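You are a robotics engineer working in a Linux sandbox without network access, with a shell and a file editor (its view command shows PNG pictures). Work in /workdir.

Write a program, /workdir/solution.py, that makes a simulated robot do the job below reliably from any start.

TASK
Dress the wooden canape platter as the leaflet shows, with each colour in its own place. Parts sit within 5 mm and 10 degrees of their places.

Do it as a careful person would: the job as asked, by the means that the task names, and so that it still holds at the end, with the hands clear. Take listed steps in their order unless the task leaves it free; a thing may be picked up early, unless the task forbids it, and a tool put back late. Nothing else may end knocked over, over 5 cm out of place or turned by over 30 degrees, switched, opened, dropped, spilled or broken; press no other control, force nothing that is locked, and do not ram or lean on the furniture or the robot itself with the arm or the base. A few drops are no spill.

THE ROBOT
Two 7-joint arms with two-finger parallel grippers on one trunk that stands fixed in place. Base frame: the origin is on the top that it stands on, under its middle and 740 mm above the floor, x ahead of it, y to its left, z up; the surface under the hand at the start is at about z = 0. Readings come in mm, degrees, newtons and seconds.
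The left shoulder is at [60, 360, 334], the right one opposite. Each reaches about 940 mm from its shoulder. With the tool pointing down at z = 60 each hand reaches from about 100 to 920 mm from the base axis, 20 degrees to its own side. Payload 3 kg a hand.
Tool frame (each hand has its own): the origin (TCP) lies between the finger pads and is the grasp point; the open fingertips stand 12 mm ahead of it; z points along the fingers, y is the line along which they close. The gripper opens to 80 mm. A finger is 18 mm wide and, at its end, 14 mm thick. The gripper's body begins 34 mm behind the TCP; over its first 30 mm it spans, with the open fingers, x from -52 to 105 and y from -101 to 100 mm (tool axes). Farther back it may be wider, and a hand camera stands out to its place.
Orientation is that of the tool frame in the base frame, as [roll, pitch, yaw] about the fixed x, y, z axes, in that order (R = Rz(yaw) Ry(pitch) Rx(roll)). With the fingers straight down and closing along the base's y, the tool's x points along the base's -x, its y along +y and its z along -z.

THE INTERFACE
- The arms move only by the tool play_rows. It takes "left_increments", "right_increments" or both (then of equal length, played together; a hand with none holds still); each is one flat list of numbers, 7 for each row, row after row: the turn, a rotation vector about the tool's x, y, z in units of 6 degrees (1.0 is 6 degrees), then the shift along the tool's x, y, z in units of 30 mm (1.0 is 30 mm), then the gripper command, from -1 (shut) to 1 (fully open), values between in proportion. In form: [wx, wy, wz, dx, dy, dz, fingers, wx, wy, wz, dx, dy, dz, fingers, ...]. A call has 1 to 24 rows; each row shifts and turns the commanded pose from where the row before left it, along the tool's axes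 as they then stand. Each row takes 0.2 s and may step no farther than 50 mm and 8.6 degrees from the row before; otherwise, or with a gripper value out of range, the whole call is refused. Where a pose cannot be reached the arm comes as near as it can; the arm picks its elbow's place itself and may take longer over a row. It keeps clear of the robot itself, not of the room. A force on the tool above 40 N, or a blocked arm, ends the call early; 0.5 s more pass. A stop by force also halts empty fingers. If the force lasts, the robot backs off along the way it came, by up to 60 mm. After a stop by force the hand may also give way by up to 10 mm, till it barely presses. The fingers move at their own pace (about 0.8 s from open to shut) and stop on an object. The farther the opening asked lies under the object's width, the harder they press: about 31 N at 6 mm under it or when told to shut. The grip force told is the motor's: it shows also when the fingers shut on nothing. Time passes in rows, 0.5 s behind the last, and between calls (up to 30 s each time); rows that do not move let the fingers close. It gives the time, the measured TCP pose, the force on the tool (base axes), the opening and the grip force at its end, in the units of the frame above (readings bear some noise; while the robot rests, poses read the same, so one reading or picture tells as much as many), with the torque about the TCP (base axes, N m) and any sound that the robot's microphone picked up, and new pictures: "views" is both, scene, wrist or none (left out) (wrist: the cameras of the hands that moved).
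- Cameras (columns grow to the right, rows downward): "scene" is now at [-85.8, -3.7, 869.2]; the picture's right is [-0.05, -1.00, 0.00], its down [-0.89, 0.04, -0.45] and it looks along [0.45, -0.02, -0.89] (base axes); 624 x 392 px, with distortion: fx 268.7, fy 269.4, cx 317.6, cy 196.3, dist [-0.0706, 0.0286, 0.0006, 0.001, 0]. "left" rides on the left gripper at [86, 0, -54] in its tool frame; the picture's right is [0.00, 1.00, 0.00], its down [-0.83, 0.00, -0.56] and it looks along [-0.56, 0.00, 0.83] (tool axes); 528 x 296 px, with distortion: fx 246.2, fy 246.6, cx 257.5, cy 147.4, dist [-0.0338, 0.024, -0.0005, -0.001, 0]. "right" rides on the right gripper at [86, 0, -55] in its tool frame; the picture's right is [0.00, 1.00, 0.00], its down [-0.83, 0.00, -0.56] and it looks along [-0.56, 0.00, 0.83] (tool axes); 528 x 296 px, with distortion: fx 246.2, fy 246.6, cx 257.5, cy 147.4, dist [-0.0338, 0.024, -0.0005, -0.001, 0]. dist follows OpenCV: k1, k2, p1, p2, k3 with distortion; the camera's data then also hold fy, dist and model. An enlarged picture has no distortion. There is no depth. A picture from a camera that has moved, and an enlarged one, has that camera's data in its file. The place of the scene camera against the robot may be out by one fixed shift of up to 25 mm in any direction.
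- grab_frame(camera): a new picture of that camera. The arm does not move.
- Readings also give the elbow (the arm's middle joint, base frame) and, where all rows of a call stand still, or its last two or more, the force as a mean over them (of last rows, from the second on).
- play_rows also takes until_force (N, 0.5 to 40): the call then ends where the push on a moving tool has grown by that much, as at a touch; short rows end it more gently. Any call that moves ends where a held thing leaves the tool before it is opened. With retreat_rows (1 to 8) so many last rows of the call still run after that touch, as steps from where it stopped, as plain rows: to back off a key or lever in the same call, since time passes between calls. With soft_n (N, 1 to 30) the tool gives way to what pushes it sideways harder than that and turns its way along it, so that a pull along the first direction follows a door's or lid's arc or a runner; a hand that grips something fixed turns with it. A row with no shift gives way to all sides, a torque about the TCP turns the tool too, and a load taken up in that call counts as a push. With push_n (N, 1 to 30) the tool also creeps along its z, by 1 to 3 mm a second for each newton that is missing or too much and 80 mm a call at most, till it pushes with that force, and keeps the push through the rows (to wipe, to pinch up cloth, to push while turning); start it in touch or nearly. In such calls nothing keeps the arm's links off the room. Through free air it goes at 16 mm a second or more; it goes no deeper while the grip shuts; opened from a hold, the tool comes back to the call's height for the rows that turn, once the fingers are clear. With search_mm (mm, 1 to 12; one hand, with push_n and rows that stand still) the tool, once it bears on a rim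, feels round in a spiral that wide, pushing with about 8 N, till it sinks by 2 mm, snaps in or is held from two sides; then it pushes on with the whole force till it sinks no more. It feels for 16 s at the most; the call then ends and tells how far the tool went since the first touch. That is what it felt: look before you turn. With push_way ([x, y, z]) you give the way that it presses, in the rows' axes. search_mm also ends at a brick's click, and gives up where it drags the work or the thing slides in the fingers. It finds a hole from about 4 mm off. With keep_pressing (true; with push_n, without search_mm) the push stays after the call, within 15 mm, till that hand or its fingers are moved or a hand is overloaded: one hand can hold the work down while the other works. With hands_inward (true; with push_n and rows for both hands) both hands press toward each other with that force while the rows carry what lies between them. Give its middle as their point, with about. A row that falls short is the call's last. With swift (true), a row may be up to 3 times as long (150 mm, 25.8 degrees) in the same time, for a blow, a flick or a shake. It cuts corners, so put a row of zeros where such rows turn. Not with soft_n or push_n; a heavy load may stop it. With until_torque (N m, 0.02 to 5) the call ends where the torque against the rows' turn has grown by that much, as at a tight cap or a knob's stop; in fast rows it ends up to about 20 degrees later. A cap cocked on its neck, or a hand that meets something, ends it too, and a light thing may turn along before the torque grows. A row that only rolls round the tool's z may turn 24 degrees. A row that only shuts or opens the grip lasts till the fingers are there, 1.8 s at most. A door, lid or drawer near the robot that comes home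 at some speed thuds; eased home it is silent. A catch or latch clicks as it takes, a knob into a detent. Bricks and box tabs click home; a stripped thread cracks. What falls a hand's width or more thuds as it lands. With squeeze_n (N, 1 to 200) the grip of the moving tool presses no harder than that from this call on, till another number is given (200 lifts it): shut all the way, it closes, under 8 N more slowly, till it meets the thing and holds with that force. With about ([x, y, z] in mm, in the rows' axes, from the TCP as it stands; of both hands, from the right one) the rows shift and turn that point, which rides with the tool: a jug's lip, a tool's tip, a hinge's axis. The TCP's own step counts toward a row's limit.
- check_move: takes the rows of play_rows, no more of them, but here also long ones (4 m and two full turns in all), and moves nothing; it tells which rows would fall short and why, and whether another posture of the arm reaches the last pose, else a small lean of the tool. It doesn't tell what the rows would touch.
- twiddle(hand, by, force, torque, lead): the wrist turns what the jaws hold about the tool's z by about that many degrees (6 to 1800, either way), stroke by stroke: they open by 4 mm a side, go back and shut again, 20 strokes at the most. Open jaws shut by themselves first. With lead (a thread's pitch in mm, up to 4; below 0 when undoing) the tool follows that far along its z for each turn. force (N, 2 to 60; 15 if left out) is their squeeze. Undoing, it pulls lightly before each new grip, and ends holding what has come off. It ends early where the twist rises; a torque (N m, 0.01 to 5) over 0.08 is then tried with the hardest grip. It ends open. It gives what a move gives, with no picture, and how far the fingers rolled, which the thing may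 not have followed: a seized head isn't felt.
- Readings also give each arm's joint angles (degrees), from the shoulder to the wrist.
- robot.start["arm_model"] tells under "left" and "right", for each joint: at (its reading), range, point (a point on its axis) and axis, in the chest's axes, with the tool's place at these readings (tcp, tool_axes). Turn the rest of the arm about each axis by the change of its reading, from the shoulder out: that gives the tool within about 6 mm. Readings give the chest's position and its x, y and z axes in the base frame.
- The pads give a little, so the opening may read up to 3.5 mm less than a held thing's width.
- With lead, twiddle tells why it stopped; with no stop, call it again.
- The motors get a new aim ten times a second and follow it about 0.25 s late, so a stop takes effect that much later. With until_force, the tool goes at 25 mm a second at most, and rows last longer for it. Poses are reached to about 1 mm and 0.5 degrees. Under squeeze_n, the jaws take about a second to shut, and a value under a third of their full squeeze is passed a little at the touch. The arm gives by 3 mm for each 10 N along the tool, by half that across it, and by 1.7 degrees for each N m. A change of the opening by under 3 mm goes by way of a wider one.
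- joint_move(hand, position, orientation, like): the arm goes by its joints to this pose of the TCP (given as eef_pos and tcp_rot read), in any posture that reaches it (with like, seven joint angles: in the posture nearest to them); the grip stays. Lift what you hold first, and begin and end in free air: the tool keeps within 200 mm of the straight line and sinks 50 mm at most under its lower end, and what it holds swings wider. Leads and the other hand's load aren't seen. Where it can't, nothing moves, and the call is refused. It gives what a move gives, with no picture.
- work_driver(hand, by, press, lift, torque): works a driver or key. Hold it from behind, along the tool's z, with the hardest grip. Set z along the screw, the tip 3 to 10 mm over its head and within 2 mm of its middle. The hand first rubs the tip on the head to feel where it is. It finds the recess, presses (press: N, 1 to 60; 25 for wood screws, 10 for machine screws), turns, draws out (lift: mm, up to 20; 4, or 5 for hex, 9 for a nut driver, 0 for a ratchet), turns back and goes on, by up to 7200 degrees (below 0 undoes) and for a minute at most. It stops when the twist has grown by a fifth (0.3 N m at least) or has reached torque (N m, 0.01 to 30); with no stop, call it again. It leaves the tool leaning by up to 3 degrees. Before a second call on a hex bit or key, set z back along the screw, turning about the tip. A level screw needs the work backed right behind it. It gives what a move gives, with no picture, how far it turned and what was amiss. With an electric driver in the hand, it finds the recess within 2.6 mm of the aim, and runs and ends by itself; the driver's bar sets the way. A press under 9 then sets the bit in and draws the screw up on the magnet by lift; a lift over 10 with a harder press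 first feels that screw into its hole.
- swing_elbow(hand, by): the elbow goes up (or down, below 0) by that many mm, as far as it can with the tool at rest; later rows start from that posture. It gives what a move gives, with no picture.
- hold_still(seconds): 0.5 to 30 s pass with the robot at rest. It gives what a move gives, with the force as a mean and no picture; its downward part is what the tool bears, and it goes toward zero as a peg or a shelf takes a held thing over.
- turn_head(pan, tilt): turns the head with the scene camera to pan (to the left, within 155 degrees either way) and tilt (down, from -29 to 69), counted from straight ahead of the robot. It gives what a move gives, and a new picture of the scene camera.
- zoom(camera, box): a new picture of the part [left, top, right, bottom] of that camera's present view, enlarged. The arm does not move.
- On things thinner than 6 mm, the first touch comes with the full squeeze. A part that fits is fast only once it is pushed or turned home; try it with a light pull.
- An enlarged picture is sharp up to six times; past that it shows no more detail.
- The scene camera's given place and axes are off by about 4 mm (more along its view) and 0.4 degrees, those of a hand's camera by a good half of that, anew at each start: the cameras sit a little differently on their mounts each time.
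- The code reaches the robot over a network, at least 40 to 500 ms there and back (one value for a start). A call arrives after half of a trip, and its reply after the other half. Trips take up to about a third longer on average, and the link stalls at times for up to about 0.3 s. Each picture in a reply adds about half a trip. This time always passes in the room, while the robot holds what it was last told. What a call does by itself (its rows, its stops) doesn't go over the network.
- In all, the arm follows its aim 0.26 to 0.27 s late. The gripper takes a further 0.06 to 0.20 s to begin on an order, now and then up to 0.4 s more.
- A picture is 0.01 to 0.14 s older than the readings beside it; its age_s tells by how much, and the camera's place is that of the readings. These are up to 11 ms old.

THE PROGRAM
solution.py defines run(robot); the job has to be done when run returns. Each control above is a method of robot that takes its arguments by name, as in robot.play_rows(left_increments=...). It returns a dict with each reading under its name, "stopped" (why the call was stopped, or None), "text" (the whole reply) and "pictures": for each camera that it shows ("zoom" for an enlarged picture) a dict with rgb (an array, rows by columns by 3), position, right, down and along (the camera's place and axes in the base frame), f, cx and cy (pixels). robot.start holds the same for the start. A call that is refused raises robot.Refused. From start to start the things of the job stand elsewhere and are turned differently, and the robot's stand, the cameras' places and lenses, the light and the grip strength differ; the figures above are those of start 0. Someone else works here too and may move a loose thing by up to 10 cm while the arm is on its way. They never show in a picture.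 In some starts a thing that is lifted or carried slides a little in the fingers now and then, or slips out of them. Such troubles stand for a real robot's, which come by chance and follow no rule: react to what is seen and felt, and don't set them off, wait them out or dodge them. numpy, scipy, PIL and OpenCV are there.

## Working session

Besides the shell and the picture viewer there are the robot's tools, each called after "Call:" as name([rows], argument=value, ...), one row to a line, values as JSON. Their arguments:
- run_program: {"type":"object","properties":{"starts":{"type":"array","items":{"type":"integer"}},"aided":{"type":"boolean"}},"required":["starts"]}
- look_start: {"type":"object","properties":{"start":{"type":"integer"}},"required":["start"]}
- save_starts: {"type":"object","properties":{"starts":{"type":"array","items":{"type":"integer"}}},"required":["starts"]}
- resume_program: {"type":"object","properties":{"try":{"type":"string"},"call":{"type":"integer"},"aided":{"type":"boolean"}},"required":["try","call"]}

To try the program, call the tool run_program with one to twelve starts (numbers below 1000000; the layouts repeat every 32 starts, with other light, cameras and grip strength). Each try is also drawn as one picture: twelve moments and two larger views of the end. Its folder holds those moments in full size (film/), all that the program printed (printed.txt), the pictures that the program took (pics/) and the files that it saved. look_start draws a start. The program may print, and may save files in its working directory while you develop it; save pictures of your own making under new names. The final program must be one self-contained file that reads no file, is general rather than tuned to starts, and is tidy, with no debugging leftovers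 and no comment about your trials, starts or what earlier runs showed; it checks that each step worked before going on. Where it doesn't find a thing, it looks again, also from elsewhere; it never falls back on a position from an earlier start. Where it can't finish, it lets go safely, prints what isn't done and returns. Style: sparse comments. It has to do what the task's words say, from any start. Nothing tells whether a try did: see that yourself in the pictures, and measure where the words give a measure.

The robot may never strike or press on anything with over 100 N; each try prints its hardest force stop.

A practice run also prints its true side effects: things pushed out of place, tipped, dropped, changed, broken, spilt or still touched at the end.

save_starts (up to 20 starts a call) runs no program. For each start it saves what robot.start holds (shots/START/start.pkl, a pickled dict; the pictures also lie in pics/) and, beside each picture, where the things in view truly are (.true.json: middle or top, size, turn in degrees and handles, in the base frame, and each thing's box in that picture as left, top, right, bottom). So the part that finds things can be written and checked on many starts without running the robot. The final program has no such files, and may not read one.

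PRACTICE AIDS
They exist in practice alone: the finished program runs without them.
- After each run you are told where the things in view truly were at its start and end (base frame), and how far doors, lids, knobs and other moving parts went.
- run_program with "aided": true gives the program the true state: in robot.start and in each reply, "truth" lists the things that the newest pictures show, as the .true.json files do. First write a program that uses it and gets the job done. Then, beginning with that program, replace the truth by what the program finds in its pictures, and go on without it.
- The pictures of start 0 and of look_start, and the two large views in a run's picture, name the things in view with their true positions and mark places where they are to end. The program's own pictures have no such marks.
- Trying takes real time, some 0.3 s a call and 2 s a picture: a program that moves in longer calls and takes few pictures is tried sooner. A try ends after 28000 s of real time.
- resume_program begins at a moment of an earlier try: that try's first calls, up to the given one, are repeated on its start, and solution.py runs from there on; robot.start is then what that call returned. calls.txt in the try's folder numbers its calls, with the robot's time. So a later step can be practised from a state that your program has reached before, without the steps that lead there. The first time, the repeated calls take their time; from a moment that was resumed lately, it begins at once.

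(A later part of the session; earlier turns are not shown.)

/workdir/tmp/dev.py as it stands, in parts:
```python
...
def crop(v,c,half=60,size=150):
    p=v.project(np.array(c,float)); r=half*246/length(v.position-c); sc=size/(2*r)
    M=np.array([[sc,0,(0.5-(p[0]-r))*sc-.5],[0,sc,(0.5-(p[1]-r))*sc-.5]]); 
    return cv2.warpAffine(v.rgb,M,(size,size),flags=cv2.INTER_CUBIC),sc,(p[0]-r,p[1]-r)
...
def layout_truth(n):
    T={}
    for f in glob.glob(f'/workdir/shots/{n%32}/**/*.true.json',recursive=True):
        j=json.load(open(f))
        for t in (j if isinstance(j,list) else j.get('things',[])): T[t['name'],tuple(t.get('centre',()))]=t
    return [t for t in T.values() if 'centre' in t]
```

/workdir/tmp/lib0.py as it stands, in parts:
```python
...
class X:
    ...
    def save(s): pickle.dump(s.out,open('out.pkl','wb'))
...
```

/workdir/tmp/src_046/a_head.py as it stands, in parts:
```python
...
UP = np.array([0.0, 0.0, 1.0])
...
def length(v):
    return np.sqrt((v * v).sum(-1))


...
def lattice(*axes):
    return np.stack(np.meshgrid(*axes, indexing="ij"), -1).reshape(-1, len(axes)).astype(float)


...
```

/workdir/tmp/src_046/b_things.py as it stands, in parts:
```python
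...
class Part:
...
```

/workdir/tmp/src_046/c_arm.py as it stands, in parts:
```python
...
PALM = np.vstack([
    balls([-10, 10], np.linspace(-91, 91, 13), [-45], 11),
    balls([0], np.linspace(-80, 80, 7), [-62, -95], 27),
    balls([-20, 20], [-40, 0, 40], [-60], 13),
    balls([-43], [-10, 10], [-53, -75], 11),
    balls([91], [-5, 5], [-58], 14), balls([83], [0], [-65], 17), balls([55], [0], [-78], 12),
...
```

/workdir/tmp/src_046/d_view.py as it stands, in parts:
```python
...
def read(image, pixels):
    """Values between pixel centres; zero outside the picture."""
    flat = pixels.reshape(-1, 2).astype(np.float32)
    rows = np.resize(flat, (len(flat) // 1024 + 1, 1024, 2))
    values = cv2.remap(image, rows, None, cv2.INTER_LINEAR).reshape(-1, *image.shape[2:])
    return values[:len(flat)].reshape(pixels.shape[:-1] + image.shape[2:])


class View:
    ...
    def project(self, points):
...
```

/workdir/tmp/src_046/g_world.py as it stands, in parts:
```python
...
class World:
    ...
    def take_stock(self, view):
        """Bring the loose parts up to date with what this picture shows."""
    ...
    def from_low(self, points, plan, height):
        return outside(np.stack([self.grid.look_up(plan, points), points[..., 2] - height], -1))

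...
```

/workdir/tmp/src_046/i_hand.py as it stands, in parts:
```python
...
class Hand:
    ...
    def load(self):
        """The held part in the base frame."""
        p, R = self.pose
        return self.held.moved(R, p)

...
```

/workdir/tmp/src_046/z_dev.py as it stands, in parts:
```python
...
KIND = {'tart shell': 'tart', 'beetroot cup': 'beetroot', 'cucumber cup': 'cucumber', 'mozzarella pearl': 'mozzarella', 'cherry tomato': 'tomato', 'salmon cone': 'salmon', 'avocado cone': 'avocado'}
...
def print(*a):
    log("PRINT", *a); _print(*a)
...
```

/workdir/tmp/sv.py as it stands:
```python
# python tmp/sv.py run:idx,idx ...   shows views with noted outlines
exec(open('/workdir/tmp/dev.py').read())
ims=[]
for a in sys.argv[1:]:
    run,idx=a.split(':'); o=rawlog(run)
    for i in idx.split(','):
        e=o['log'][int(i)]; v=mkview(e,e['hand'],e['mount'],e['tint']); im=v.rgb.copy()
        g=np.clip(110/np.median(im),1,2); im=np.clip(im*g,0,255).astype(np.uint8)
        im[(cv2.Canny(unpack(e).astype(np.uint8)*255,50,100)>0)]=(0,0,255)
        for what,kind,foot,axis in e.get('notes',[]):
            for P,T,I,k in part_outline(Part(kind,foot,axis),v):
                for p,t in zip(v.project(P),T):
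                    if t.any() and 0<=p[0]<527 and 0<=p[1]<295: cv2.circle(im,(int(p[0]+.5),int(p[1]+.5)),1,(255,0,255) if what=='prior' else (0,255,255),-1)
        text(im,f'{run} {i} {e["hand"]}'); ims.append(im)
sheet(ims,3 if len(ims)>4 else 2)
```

View /workdir/runs/047_start709/film.png

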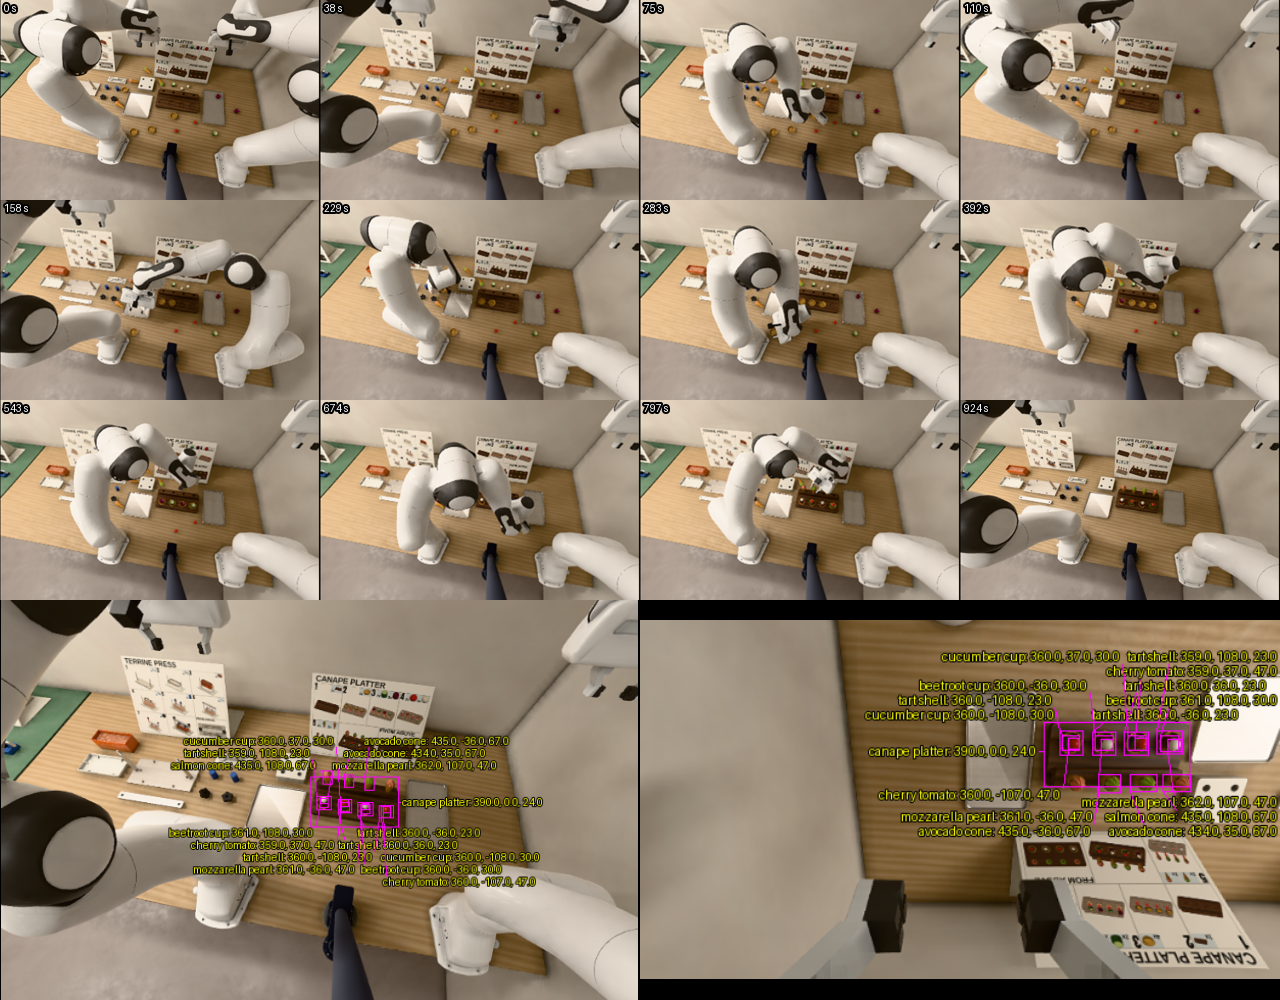

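```bash
cd /workdir; grep -v "placed" runs/047_start709/log.txt | grep -A3 "plan salmon\|plan avoc" | cut -c1-170; python tmp/sv.py 047_start709:23,24,$(grep "plan salmon" runs/047_start709/log.txt | sed 's/.* v\([0-9]*\)\].*/\1/' | awk '{printf "%s%d,%d", (NR>1?",":""), $1, $1+1}')
```

```text
[709s v69] plan salmon left [505.4 352.5  11.2] (np.float64(5.3), True, array([   0.,   -0., -100.]), 55)
[716s v70] hover salmon left [505.5 352.3  11.1] tilt 79.7 yaw 90.3 score 0.96  
[725s v70] lowered [0.8 0.4 0.2] False
[728s v70] shut 29.4
--
[759s v73] plan avocado left [623.  268.3  11.1] (np.float64(3.5), True, array([-24., -42., -87.]), 55)
[765s v74] hover avocado left [622.8 268.4  11.3] tilt 78.8 yaw 53.9 score 0.98  
[774s v74] lowered [ 0.3  0.3 -0.2] False
[777s v74] shut 30.1
--
[814s v77] plan avocado left [536.9 150.6  11.4] (np.float64(6.9), True, array([ 38.,  28., -88.]), 51)
[824s v78] hover avocado left [537.5 150.8  11.4] tilt 78.0 yaw -147.9 score 0.98  
[833s v78] lowered [-0.2 -0.8 -0.3] False
[836s v78] shut 26.4
--
[869s v81] plan salmon left [287.7 399.7  13.4] (np.float64(8.9), True, array([-45., -42., -79.]), 46)
[881s v82] hover salmon left [288.  399.7  15.4] tilt 88.2 yaw 64.7 score 0.85  
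[890s v82] lowered [0.6 0.2 0.7] True
[893s v82] shut 30.9
```

View /workdir/tmp/g.png

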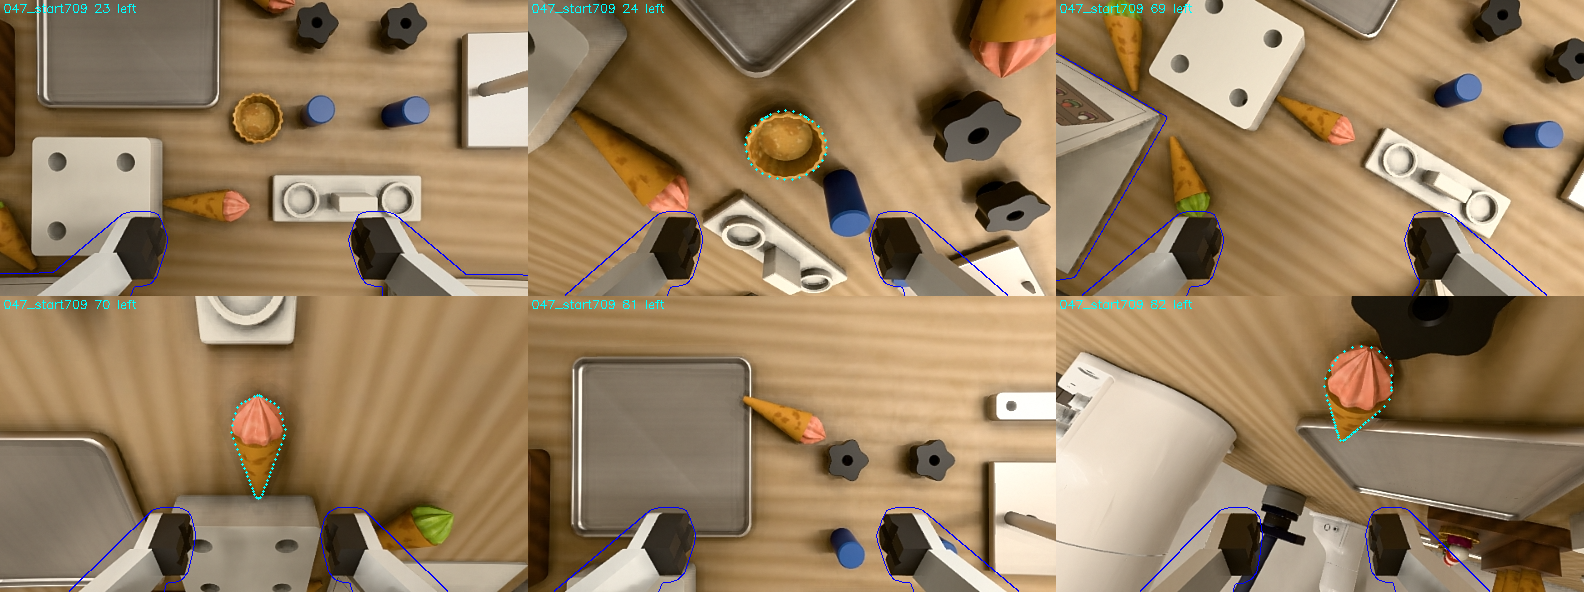

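```bash
cd /workdir; cat src/g_world.py; cat tmp/dev.py tmp/w.py | head -80
```

```text
# ---------------------------------------------------------------- what stands in the way

TRAY_FLOOR, TRAY, CLUTTER = 4, 12, 42  # the heights of a tray's floor and rim, and of whatever else stands about
STAND = [Block([-105, y - 105, -FAR], [45, y + 105, 140]) for y in (-360, 360)]
STAND += [Column(60, y, radius, top) for y in (-360, 360) for radius, top in ((99, 150), (75, 334))]
STAND += [Column(-25, 0, 78, 40), Block([-95, -32, -FAR], [62, 32, 120]), Block([-120, -45, -FAR], [0, 45, FAR])]
STAND_HULLS = [balls([-100, 60], [y - 95, y + 95], [0, 60], 0) for y in (-360, 360)]
STAND_HULLS += [np.r_[balls([60], [y], [0], 76), balls([60], [y], [160, 260, 334], 66)] for y in (-360, 360)]
STAND_HULLS += [balls([-60], [0], np.arange(0, 900, 60), 36), balls([-60, 35], [0], [100], 30)]


class World:
    def __init__(self, back, right, leaflets, platter):
        self.back, self.right, self.leaflets, self.platter = back, right, leaflets, platter
        self.loose, self.blocked, self.tumbled = [], [], set()
        self.steps = [[Slot(kind, (x, y, z), rim) for x, kind in zip(COLUMNS, kinds)] for y, z, rim, kinds in STEPS]
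        self.slots = sum(self.steps, [])
        self.grid = Grid((back - 900, right), (back, right + 1300), 4)
        self.wood = self.from_tray = self.from_clutter = np.zeros(self.grid.points.shape[:2], np.float32)
        self.doubt = np.full(self.wood.shape, FAR)

    def place(self, slot):
        return Part(slot.kind, on_platter(self.platter, slot.local), hidden_under=slot.rim)

    def stacks(self):
        """For each place on the platter, its uppermost filled slot and the slot that comes next; None where there is none."""
        for place in dict.fromkeys(slot.local[:2] for slot in self.slots):
            stack = [None] + [slot for slot in self.slots if slot.local[:2] == place] + [None]
            count = sum(slot.filled for slot in stack[1:-1])
            yield stack[count], stack[count + 1]

    @property
    def placed(self):
        return [self.place(slot) for slot in self.slots if slot.filled]

    def lacking(self):
        """The kinds of which fewer parts are known than are still needed."""
        needed = [slot.kind for slot in self.slots if not slot.filled]
        return {kind for kind in needed if needed.count(kind) > sum(part.kind == kind for part in self.loose)}

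    def screens(self):
        return STAND + [leaflet_block(leaflet) for leaflet in self.leaflets]

    def hulls(self):
        """The tall things that block the view, each as a few balls."""
        corners = [np.array([0, side * LEAFLET_HALF, 0]) + edge * step for side in (-1, 1)
                   for edge in (296 * LEAFLET_SLOPE, np.array([193, 0, 0])) for step in np.linspace(0, 1, 5)]
        return STAND_HULLS + [np.c_[on_platter(leaflet, corners), np.zeros(len(corners))] for leaflet in self.leaflets]

    def ground(self, point):
        """The height of the platter, tray or table at a point."""
        if platter_blocks(self.platter)[0].distance(point * [1, 1, 0]) < -5:
            return DECK
        return TRAY_FLOOR if self.grid.look_up(self.from_tray, point) < 0 else 0

    def floor(self, point):
        """The height at which a part's foot would stand there."""
        for top, upcoming in self.stacks():
            if top and upcoming and length((self.place(top).foot - point)[:2]) < 18:
                return upcoming.local[2]
        return min(self.ground(point) + 0.5, DECK - 2)

    def fit_platter(self, views):
        """The platter's place near the one last known, and how well it fits; a cone stands in for the hole that it fills."""
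        cones = [slot for slot in self.steps[-1] if slot.filled]
        holes = [slot.local[0] for slot in self.steps[-1] if not slot.filled]

        def outline(platter, view):
            parts = [replace(self.place(slot), foot=on_platter(platter, slot.local)) for slot in cones]
            return platter_outline(platter, view, holes) + [part_outline(part, view)[0] for part in parts]

        views = [view.without(self.loose + [part for part in self.placed if part.shape != "cone"]) for view in views]
        platter, shares = fit_outline(views, outline, self.platter, [5, 5, 2], [6, 3, 2])
        return platter, shares.min()

    def take_stock(self, view):
        """Bring the loose parts up to date with what this picture shows."""
        grid = Grid(np.maximum(view.position[:2] - 520, self.grid.low),
                    np.minimum(view.position[:2] + 520, self.grid.points[-1, -1, :2]), 2.5)
        whole, view = view, view.without(self.placed)
        found = [part for part in find_parts(view, grid, self.floor, self.tumbled) if part.seen_from < SHARP
                 and all(piece.distance(part.middle) > -part.width / 2 for piece in STAND)
                 and all(leaflet_block(leaflet).distance(part.middle) > 0 for leaflet in self.leaflets)]
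        for old in [part for part in self.loose if part.shape == "cup" and part.lying]:  # its outline hides which end is open
            found = [new.reversed() if new.kind == old.kind and new.lying and new.axis @ old.axis < 0 else new for new in found]
        for old in list(self.loose):
            near = length(old.middle - view.position) < max(1.2 * old.seen_from, 380)
            twins = [new for new in found if same_part(view, old, new)]
            in_sight = view.sees(old.balls()[:, None, :3] + (6 if twins else 20) * ring(6)).all()
            if near and (in_sight or any(new.score > 0.7 for new in twins)):
                self.loose.remove(old)
            else:
                found = [new for new in found if new not in twins]
        self.loose += found
        if self.placed and (lost := self.lacking() - {"tart"}):
            for part in find_parts(whole, grid, self.floor, self.tumbled, lost):
                known = [other for other in self.loose + self.placed if other.kind == part.kind]
                if part.score > 0.6 and part.seen_from < 400 and all(other.distance(part.middle) > 12 for other in known):
                    self.loose.append(part)
        self.note_table(view)

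    def note_table(self, view):
        """Map the bare table; each cell keeps what the steepest and nearest recent picture showed."""
        view, cells = view.without(self.loose + self.placed), self.grid.points
        doubt = 0.02 * length(cells - view.position) + 30 * length((cells - view.position)[..., :2]) / view.position[2]
        better = view.sees(cells) & (doubt < self.doubt)
        self.wood = np.where(better, view.at(np.maximum(view.like("table"), view.like("shaded table")), cells), self.wood)
        under = np.zeros_like(better)
        for part in self.loose:
            near = length(cells - part.middle) < 90
            under[near] |= part.distance(cells[near] + part.middle[2] * UP) < 6
        self.doubt = np.where(under, FAR, np.where(better, doubt, self.doubt + 0.3))
        covered = (self.wood < 0.5) & ~under & (platter_blocks(self.platter)[0].distance(cells) > 8)
        known, trays = self.doubt < FAR, np.zeros_like(covered)
        for yaw in range(0, 90, 5):
            square = lattice(*[np.arange(-64, 65, 2)] * 2, [0]) @ turn("z", yaw)
            bare, taken = (self.grid.mean(known & mask, square) for mask in (~covered, covered))
            trays |= self.grid.mean((bare < 0.012) & (taken > 0.35) & (self.grid.mean(known | under, square) > 0.7), square) > 1e-4
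        trays &= covered | under | ~known
        clutter = ndimage.binary_opening(covered & ~trays, np.ones((3, 3)))
        self.from_tray, self.from_clutter = self.grid.distance(trays), self.grid.distance(clutter)

    def from_rim(self, points):
        """The distance in plan from the rim of a tray; below zero inside."""
        return self.grid.look_up(self.from_tray, points) + 5

    def from_low(self, points, plan, height):
        return outside(np.stack([self.grid.look_up(plan, points), points[..., 2] - height], -1))

    def room(self, centres, radii, among=None, floor=True):
        """How far each ball is from the nearest thing; those marked among may go down into trays and clutter."""
        x, y, z = np.moveaxis(centres, -1, 0)
        nearest = np.minimum(np.minimum(z if floor else FAR, self.back - x), y - self.right)
        other_job = Block([self.back - 600, self.leaflets[1][1] - 140, -FAR], [FAR, FAR, 150])
        for thing in self.screens() + [other_job]:
            nearest = np.minimum(nearest, thing.distance(centres))
        down = z - radii < 150
        if down.any():
            points = centres[down]
            gaps = np.minimum(self.from_low(points, self.from_tray, TRAY), self.from_low(points, self.from_clutter, CLUTTER))
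            if among is not None:
                gaps[np.broadcast_to(among, down.shape)[down]] = FAR
            for thing in platter_blocks(self.platter):
                gaps = np.minimum(gaps, thing.distance(points))
            sizes = np.broadcast_to(radii, down.shape)[down]
            for part in self.loose + self.placed:
                near = length(points - part.middle) - sizes < 80
                if near.any():
                    gaps[near] = np.minimum(gaps[near], part.distance(points[near]))
            nearest[down] = np.minimum(nearest[down], gaps)
        return nearest - radii

    def openness(self, spots):
        """For spots on the table, the free space around them, and their worth as a place to pick from."""
        clear, tall = (np.minimum(self.room(spots * [1, 1, 0] + z * UP, 0, floor=False), most) for z, most in ((12, 90), (130, 170)))
        return clear, clear + 0.4 * tall
import glob, pickle, sys, time, json
exec(compile(''.join(open(_f).read() for _f in sorted(glob.glob('/workdir/src/[a-y]_*.py'))),'/workdir/solution.py','exec'))
from PIL import Image
np.set_printoptions(precision=2,suppress=True,linewidth=200)
def toolof(r,h): return (np.array(r[h+'_eef_pos']),Rotation.from_euler('xyz',r[h+'_tcp_rot'],degrees=True).as_matrix())
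def mkview(e,h,mount=None,tint=None):
    r=e['r']; tool=toolof(r,h)
    if 'rgb' not in e['pic']: e['pic']['rgb']=np.array(Image.open(e['file']).convert('RGB'))
    if mount is None: mount=camera_mount(e['pic'],tool,r[h+'_opening'])
    v=View(e['pic'],tool,r[h+'_opening'],mount,tint); v.rgb=e['pic']['rgb']; v.mount=mount; return v
def sheet(ims,cols,name='/workdir/tmp/g.png'):
    h=max(i.shape[0] for i in ims); w=max(i.shape[1] for i in ims); W=np.zeros((h*((len(ims)+cols-1)//cols),w*cols,3),np.uint8)
    for k,i in enumerate(ims): W[h*(k//cols):h*(k//cols)+i.shape[0],w*(k%cols):w*(k%cols)+i.shape[1]]=i if i.ndim==3 else i[...,None]
    Image.fromarray(W).save(name)
def dots(im,v,pieces,sc=1,col=(0,255,255),off=(0,0)):
    for P,T,I,k in pieces:
        for p,t in zip(v.project(P),T):
            if t.any() and abs(p).max()<5000: cv2.circle(im,(int((p[0]+.5-off[0])*sc),int((p[1]+.5-off[1])*sc)),1,col,-1)
def text(im,s,at=(3,12),col=(0,255,255)): cv2.putText(im,str(s),(int(at[0]),int(at[1])),cv2.FONT_HERSHEY_SIMPLEX,0.4,col,1)
KIND={'tart shell':'tart','beetroot cup':'beetroot','cucumber cup':'cucumber','mozzarella pearl':'mozzarella','cherry tomato':'tomato','salmon cone':'salmon','avocado cone':'avocado'}
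def rawlog(run):
    o=pickle.load(open(f'/workdir/runs/{run}/out.pkl','rb'))
    fs=sorted([f for f in glob.glob(f'/workdir/runs/{run}/pics/*.png') if 'zoom' not in f],key=lambda f:int(f.split('/')[-1].split('_')[0]))
    for e,f in zip(o['log'][::-1],fs[::-1]): e['file']=f
    return o
def load(run,only=None):
    o=rawlog(run); V=[]
    for e in (o['log'] if only is None else [o['log'][i] for i in only if i<len(o['log'])]):
        v=mkview(e,e['hand'],e['mount'],e['tint']); v.open=unpack(e); v.truth=e['truth'] or []; v.e=e; V.append(v)
    w=World(*o['room'])
    return o,V,w
def alltruth(V):
    T={}
    for v in V:
        for t in v.truth: T[t['name'],tuple(t['centre'])]=t
    return list(T.values())
def crop(v,c,half=60,size=150):
    p=v.project(np.array(c,float)); r=half*246/length(v.position-c); sc=size/(2*r)
    M=np.array([[sc,0,(0.5-(p[0]-r))*sc-.5],[0,sc,(0.5-(p[1]-r))*sc-.5]]); 
    return cv2.warpAffine(v.rgb,M,(size,size),flags=cv2.INTER_CUBIC),sc,(p[0]-r,p[1]-r)
def truepart(t):
    k=KIND[t['name']]; c=np.array(t['centre'],float); ax=UP.copy()
    if SHAPE[k]=='cone' and t['tilt']>20: ax=np.sin(np.radians(t['tilt']))*heading(t['yaw'])+np.cos(np.radians(t['tilt']))*UP
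    p=Part(k,c,ax); p.foot=c-ax*p.profile[-1,0]/2; return p
def hullmask(v,p,lo=-1,hi=100,shrink=0):
    pr=p.profile; hs=np.unique(np.clip(np.r_[pr[:,0],lo,hi],max(lo,pr[0,0]),min(hi,pr[-1,0]))); rs=np.interp(hs,*pr.T)
    P=np.vstack([ring(24)*r+h*UP for h,r in zip(hs,rs)])@swing(UP,p.axis).T+p.foot
    m=np.zeros(v.open.shape,np.uint8)
    if ((P-v.position)@v.axes[:,2]).min()>30: cv2.fillConvexPoly(m,cv2.convexHull((v.project(P)*8).round().astype(np.int32)),1,shift=3)
    if shrink>0: m=cv2.erode(m,np.ones((2*shrink+1,)*2,np.uint8))
    if shrink<0: m=cv2.dilate(m,np.ones((-2*shrink+1,)*2,np.uint8))
    return (m>0)&(v.open>0)
def note(*a): pass
def unpack(e): return (e['open'] if e['open'].ndim==2 else np.unpackbits(e['open']).reshape(296,528)).astype(np.float32)
def layout_truth(n):
    T={}
    for f in glob.glob(f'/workdir/shots/{n%32}/**/*.true.json',recursive=True):
        j=json.load(open(f))
        for t in (j if isinstance(j,list) else j.get('things',[])): T[t['name'],tuple(t.get('centre',()))]=t
    return [t for t in T.values() if 'centre' in t]
exec(open('/workdir/tmp/dev.py').read())
ST=pickle.load(open('/workdir/shots/0/start.pkl','rb')); ARM={h:Arm(ST,h) for h in('left','right')}
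def world_of(run):
    o=rawlog(run); w=World(*o['room']); w.wood,w.from_tray,w.from_clutter=o['wood'],o['trays'],o['clutter']
    if w.from_clutter.min()>-2.5: w.from_tray,w.from_clutter=w.grid.distance(w.from_tray<=0),w.grid.distance(w.from_clutter<=0)
    return o,w
def handler(w,h): return Handler(w,ARM[h],ARM['left' if h=='right' else 'right'],PARKED)
```

```bash
cd /workdir; cat > tmp/t62.py <<'E'
exec(open('/workdir/tmp/w.py').read())
run='047_start709'
o,V,w=load(run,[81,82,23,24])
v=V[1]; print(v.tool[0], '\n', v.tool[1], v.position)
_,k,foot,axis=v.e['notes'][0]; part=Part(k,foot,axis); print(foot,axis,foot+90*axis)
def ray(v,px):
    P=lattice(np.arange(200,500,.5),np.arange(300,600,.5),[0]); out=[]
    for z in (0,20,30,35,40,45):
        Q=P+z*UP; d=length(v.project(Q)-px); out.append(Q[d.argmin()])
    return np.array(out)
print(ray(V[0],np.array([847-528,460-296])))
print(ray(V[2],np.array([317,22])))
print(ray(V[3],np.array([978-528,135])))
print(ray(V[1],np.array([1428-1056,311-296])))
p=v.tool[0]-65*UP; R=v.tool[1]
B=PALM[:,:3]@R.T+p
print(np.c_[B,PALM[:,3]][-12:])
E
python tmp/t62.py; tail -30 runs/047_start709/calls.txt | cut -c1-200; python - <<'E'
from PIL import Image
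a=Image.open('/workdir/runs/047_start709/film/11_924s.png'); print(a.size)
import glob
b=Image.open(sorted(glob.glob('/workdir/runs/047_start709/film/01*'))[0])
box=(170,150,300,230)
W=Image.new('RGB',(1300,400)); W.paste(b.crop(box).resize((650,400),Image.BICUBIC),(0,0)); W.paste(a.crop(box).resize((650,400),Image.BICUBIC),(650,0)); W.save('/workdir/tmp/g.png')
E
```

```text
[296.4 416.2  89.2] 
 [[ 0.2   0.87 -0.45]
 [ 0.82 -0.4  -0.42]
 [-0.54 -0.28 -0.79]] [337.49 508.13  85.51]
[268.78 359.02  13.97] [0.43 0.9  0.03] [307.27 440.32  16.88]
[[331.5 466.5   0. ]
 [330.  461.5  20. ]
 [329.5 459.   30. ]
 [329.5 457.5  35. ]
 [329.  456.5  40. ]
 [328.5 455.   45. ]]
[[317.5 466.    0. ]
 [328.  461.5  20. ]
 [333.  459.   30. ]
 [335.5 457.5  35. ]
 [338.  456.5  40. ]
 [340.5 455.5  45. ]]
[[322.  485.5   0. ]
 [328.5 464.   20. ]
 [331.5 453.5  30. ]
 [333.  448.   35. ]
 [334.5 442.5  40. ]
 [336.  437.5  45. ]]
[[326.5 441.    0. ]
 [329.  457.   20. ]
 [330.5 464.5  30. ]
 [331.  468.5  35. ]
 [331.5 472.5  40. ]
 [332.5 476.5  45. ]]
[[302.9  407.22  92.28  11.  ]
 [312.78 416.38 109.67  11.  ]
 [320.31 399.17  86.62  11.  ]
 [330.2  408.33 104.01  11.  ]
 [336.33 516.55  22.03  14.  ]
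 [345.04 512.53  19.2   14.  ]
 [342.23 510.93  30.5   17.  ]
 [342.46 493.51  55.98  12.  ]
 [288.62 499.65 146.61  27.  ]
 [419.21 439.3  104.15  27.  ]
 [354.82 470.31 126.96  46.  ]
 [370.54 484.88 154.63  46.  ]]
436 865.7 s joint_move
437 867.9 s joint_move
438 869.3 s play_rows
439 869.4 s grab_frame
440 875.8 s play_rows
441 878.3 s joint_move
442 880.8 s joint_move
443 880.9 s grab_frame
444 882.0 s play_rows
445 887.3 s play_rows
446 888.1 s play_rows
447 890.5 s play_rows
448 892.8 s play_rows
449 895.5 s play_rows
450 897.8 s joint_move
451 899.5 s joint_move
452 901.5 s joint_move
453 901.5 s grab_frame
454 902.5 s play_rows
455 907.7 s play_rows
456 908.6 s play_rows
457 910.8 s play_rows
458 912.1 s play_rows
459 914.1 s play_rows
460 914.2 s grab_frame
461 917.1 s joint_move
462 918.5 s play_rows
463 918.7 s grab_frame
464 921.9 s joint_move
465 923.6 s joint_move
(640, 400)
```

View /workdir/tmp/g.png

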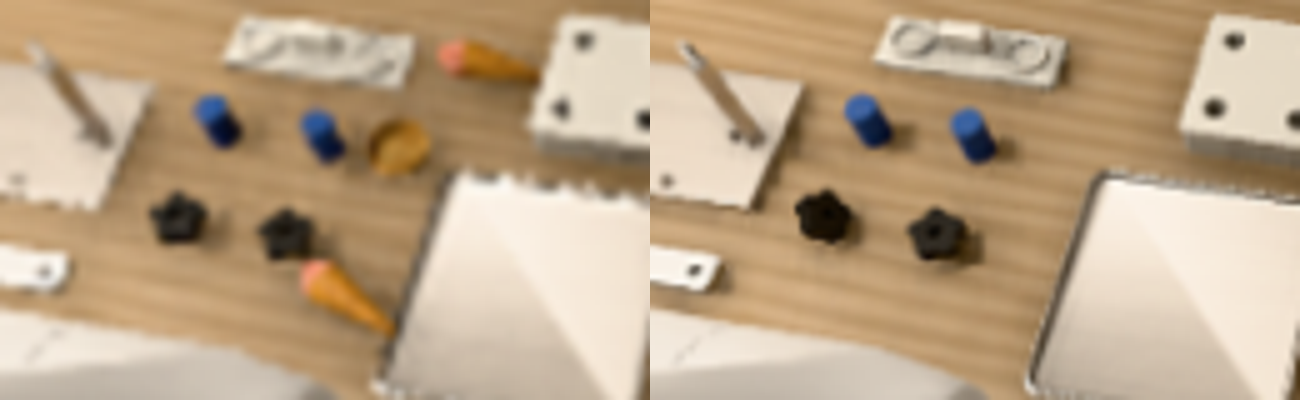

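```bash
cd /workdir; cat > tmp/t63.py <<'E'
exec(open('/workdir/tmp/w.py').read())
run='047_start709'
o,V,w=load(run,[81,82,23,24,69])
def ray(v,px,zs=(0,20,30,35,40,45,50,55)):
    P=lattice(np.arange(200,600,.5),np.arange(300,700,.5),[0]); out=[]
    for z in zs:
        Q=P+z*UP; d=length(v.project(Q)-px); out.append(Q[d.argmin()])
    return np.array(out)
print(np.c_[ray(V[0],np.array([850-528,554-296])),ray(V[2],np.array([321,109])),ray(V[3],np.array([850-528,222])),ray(V[4],np.array([1466-1056,87]))])
print(ray(V[0],np.array([934-528,460-296]),(0,22)))
w.take_stock(V[0]); print([(p.kind,p.middle) for p in w.loose])
v=V[1]; p=v.tool[0]-65*UP; R=v.tool[1]
B=PALM[:,:3]@R.T+p
print((w.from_low(B,w.from_clutter,42)-PALM[:,3]).min(),(w.from_low(B,w.from_clutter,25)-PALM[:,3]).min())
names={}
for n in range(32):
    for t in layout_truth(n):
        if t['name'] not in KIND: names.setdefault(t['name'],t.get('size'))
print(names)
E
python tmp/t63.py; grep -v "placed" runs/047_start720/log.txt | sed -n '/plan salmon/,$p' | cut -c1-170 | awk 'NR<62 || NR>118'
```

```text
[[432.  470.    0.  409.  470.5   0.  433.5 506.5   0.  395.5 475.5   0. ]
 [423.  464.5  20.  412.  465.   20.  423.5 482.   20.  406.  467.   20. ]
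 [418.5 462.   30.  413.5 462.5  30.  418.5 469.5  30.  411.  462.5  30. ]
 [416.  460.5  35.  414.5 461.5  35.  416.  463.5  35.  413.5 460.5  35. ]
 [414.  459.   40.  415.  460.   40.  413.5 457.5  40.  416.5 458.5  40. ]
 [411.5 458.   45.  416.  458.5  45.  411.  451.5  45.  419.  456.5  45. ]
 [409.5 456.5  50.  416.5 457.5  50.  408.5 445.5  50.  421.5 454.5  50. ]
 [407.  455.   55.  417.5 456.   55.  406.  439.   55.  424.  452.   55. ]]
[[332.  560.5   0. ]
 [330.5 547.   22. ]]
[('salmon', array([287.74, 399.66,  13.41]))]
1.702899696977708 5.7256861495823905
{'canape platter': [300.0, 140.0, 48.0], 'cone stand': [110.0, 110.0, 30.0]}
[829s v82] plan salmon left [655.7 120.9  11.9] None
[829s v82] PRINT no hand can take up the salmon
[846s v83] plan salmon left [160.7 -96.   11.9] (np.float64(3.3), True, array([-45.,  17., -88.]), 55)
[852s v84] hover salmon left [161.  -95.6  11.9] tilt 78.7 yaw -14.2 score 0.92  
[864s v84] lowered [-0.1  0.3 -0.6] False
[867s v84] shut 29.6
[869s v84] stopped play_rows stopped in row 7 (left hand): the held thing left the tool; the commanded pose is now the measured one
[872s v84] left 0.1
[872s v84] PRINT the salmon slipped out of the fingers
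[878s v85] platter [390.  -99.8 -89.8] 0.89 0.6185781956659161
[892s v86] leaflet 0 [ 576.3 -113.4    2.6] [-0.1 -0.   0. ] 0.0
[892s v86] rather roll None None
[892s v86] plan salmon left [655.7 120.9  12.1] None
[892s v86] PRINT no hand can take up the salmon
[909s v87] rather roll 30.0 None
[909s v87] plan avocado left [437.8 221.   13.9] (np.float64(30.0), False, array([  -6.,    3., -100.]), 72)
[925s v88] hover avocado left [438.4 220.   13.1] tilt 85.8 yaw 26.2 score 0.88  
[936s v88] lowered [ 0.  -0.2  7. ] True
[946s v88] lowered [0.3 0.6 0.4] False
[950s v88] shut 21.4
[952s v88] aside [ 228.6 -191.5   16.8]
[967s v88] lowered [ 0.7 -0.2  0.4] False
[976s v89] plan avocado left [ 234.5 -198.4   11.9] (np.float64(3.1), True, array([-39.,  28., -88.]), 55)
[982s v90] hover avocado left [ 234.1 -197.9   12.1] tilt 78.6 yaw -38.3 score 0.98  
[993s v90] lowered [-0.3 -0.2  0.1] False
[996s v90] shut 29.3
[1005s v91] held avocado left [433.6 -63.7 132.1] tilt 0.2 yaw 155.8 score 0.92  | shift(tool) [-0.1  0.  -0.1] prior tilt 0.2 yaw 151.1  open 29.3 s0 0.92
[1016s v91] lowered [-0.2 -0.1  0.2] False
[1035s v93] plan avocado left [552.5 248.2  11.4] (np.float64(3.6), True, array([-47., -12., -88.]), 55)
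[1043s v94] hover avocado left [551.9 247.5  11.4] tilt 78.4 yaw 5.4 score 0.98  
[1054s v94] lowered [-0.3  0.9 -0.5] False
[1057s v94] shut 29.6
[1070s v95] held avocado left [ 434.6 -135.9  132.2] tilt 0.2 yaw -123.1 score 0.88  | shift(tool) [-0.1 -0.1 -0.1] prior tilt 0.2 yaw -124.2  open 29.6 s0 0.88
[1080s v95] lowered [ 0.8 -0.8  0.3] False
[1096s v97] plan salmon left [139.2 -90.8  12. ] (np.float64(3.6), True, array([-68.,  13., -72.]), 55)
[1102s v98] hover salmon left [139.2 -90.6  12.9] tilt 78.9 yaw -15.0 score 0.90  
[1114s v98] lowered [-0.   0.  -0.2] False
[1117s v98] shut 29.6
[1121s v98] posture left [ 36.  34.  26.  96.  20.  78. -49.] [  6.  -6.  -2.  30.   9. -20.  76.]
[1121s v98] stopped joint_move stopped (left hand): the held thing left the tool; the commanded pose is now the measured one
[1123s v98] left 0.0
[1123s v98] PRINT the salmon slipped out of the fingers
[1129s v99] platter [ 390.1 -100.2  -89.8] 0.83 0.5547292487333646
[1141s v100] leaflet 0 [ 576.3 -113.4    2.6] [-0.1 -0.   0. ] 0.0
[1141s v100] rather roll None None
[1141s v100] plan salmon left [654.5 120.7  12.3] None
[1141s v100] PRINT no hand can take up the salmon
[1141s v101] leaflet 0 [ 576.3 -113.4    2.6] [-0.1 -0.   0. ] 0.0
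[1141s v101] rather roll None None
[1141s v101] plan salmon left [655.  120.8  12.4] None
[1141s v101] PRINT no hand can take up the salmon
[1141s v102] leaflet 0 [ 576.3 -113.4    2.6] [-0.1 -0.   0. ] 0.0
[1141s v102] rather roll None None
[1141s v102] plan salmon left [654.8 120.8  12.6] None
[1141s v102] PRINT no hand can take up the salmon
[1141s v103] leaflet 0 [ 576.3 -113.4    2.6] [-0.1 -0.   0. ] 0.0
[1141s v103] rather roll None None
[1141s v103] plan salmon left [654.9 120.9  12.9] None
[1141s v103] PRINT no hand can take up the salmon
[1141s v104] leaflet 0 [ 576.3 -113.4    2.6] [-0.1 -0.   0. ] 0.0
[1141s v104] rather roll None None
[1141s v118] PRINT no hand can take up the salmon
[1141s v119] leaflet 0 [ 576.3 -113.4    2.6] [-0.1 -0.   0. ] 0.0
[1141s v119] rather roll None None
[1141s v119] plan salmon left [655.  121.   14.5] None
[1141s v119] PRINT no hand can take up the salmon
[1141s v120] leaflet 0 [ 576.3 -113.4    2.6] [-0.1 -0.   0. ] 0.0
[1141s v120] rather roll None None
[1141s v120] plan salmon left [655.  121.   14.5] None
[1141s v120] PRINT no hand can take up the salmon
[1141s v121] leaflet 0 [ 576.3 -113.4    2.6] [-0.1 -0.   0. ] 0.0
[1141s v121] rather roll None None
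[1141s v121] plan salmon left [654.9 121.   14.6] None
[1141s v121] PRINT no hand can take up the salmon
[1141s v122] leaflet 0 [ 576.3 -113.4    2.6] [-0.1 -0.   0. ] 0.0
[1141s v122] rather roll None None
[1141s v122] plan salmon left [654.9 121.   14.7] None
[1141s v122] PRINT no hand can take up the salmon
[1141s v123] leaflet 0 [ 576.3 -113.4    2.6] [-0.1 -0.   0. ] 0.0
[1141s v123] plan salmon left [655.  121.1  14.7] (np.float64(25.4), False, array([ -4., -39., -92.]), 51)
[1442s v124] hover salmon left [656.8 123.3  11.7] tilt 77.0 yaw -132.4 score 0.79  
[1453s v124] lowered [0.9 0.2 0.3] False
[1457s v124] shut 16.4
[1459s v124] aside [ 234.6 -125.3   21.1]
[1479s v124] lowered [-0.1 -0.9  1.1] False
[1500s v125] plan salmon right [ 215.1 -108.8   11. ] (np.float64(3.6), True, array([ 29., -41., -87.]), 55)
[1506s v126] hover salmon right [ 215.7 -109.2   11.2] tilt 79.6 yaw 134.3 score 0.98  
[1518s v126] lowered [ 0.2  0.2 -0.1] False
[1521s v126] shut 29.3
[1529s v127] held salmon right [ 434.3 -208.1  131.7] tilt 0.2 yaw 125.6 score 0.80  | shift(tool) [ 0.2 -0.2  0. ] prior tilt 0.2 yaw 131.8  open 29.7 s0 0.80
[1540s v127] lowered [-0.7  0.5  0.1] False
[1556s v129] plan salmon right [114.6 -71.7  11.4] (np.float64(4.5), True, array([-70.,  -3., -71.]), 55)
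[1563s v130] hover salmon right [115.1 -71.8  11.9] tilt 79.5 yaw -3.5 score 0.94  
[1574s v130] lowered [-0.1  0.8 -0.3] False
[1577s v130] shut 29.9
[1587s v131] held salmon right [433.3   8.6 131.1] tilt 0.2 yaw -176.1 score 0.89  | shift(tool) [ 0.5 -0.3  0.4] prior tilt 0.3 yaw 125.1  open 29.9 s0 0.89
[1598s v131] lowered [ 0.2 -0.1  0.7] False
[1611s v133] platter [389.8 -98.9 -90.2] 0.71 1.682419431588711
[1618s v133] PRINT The platter is dressed.
[1618s v133] real 1879 cpu 438 MB 140
```

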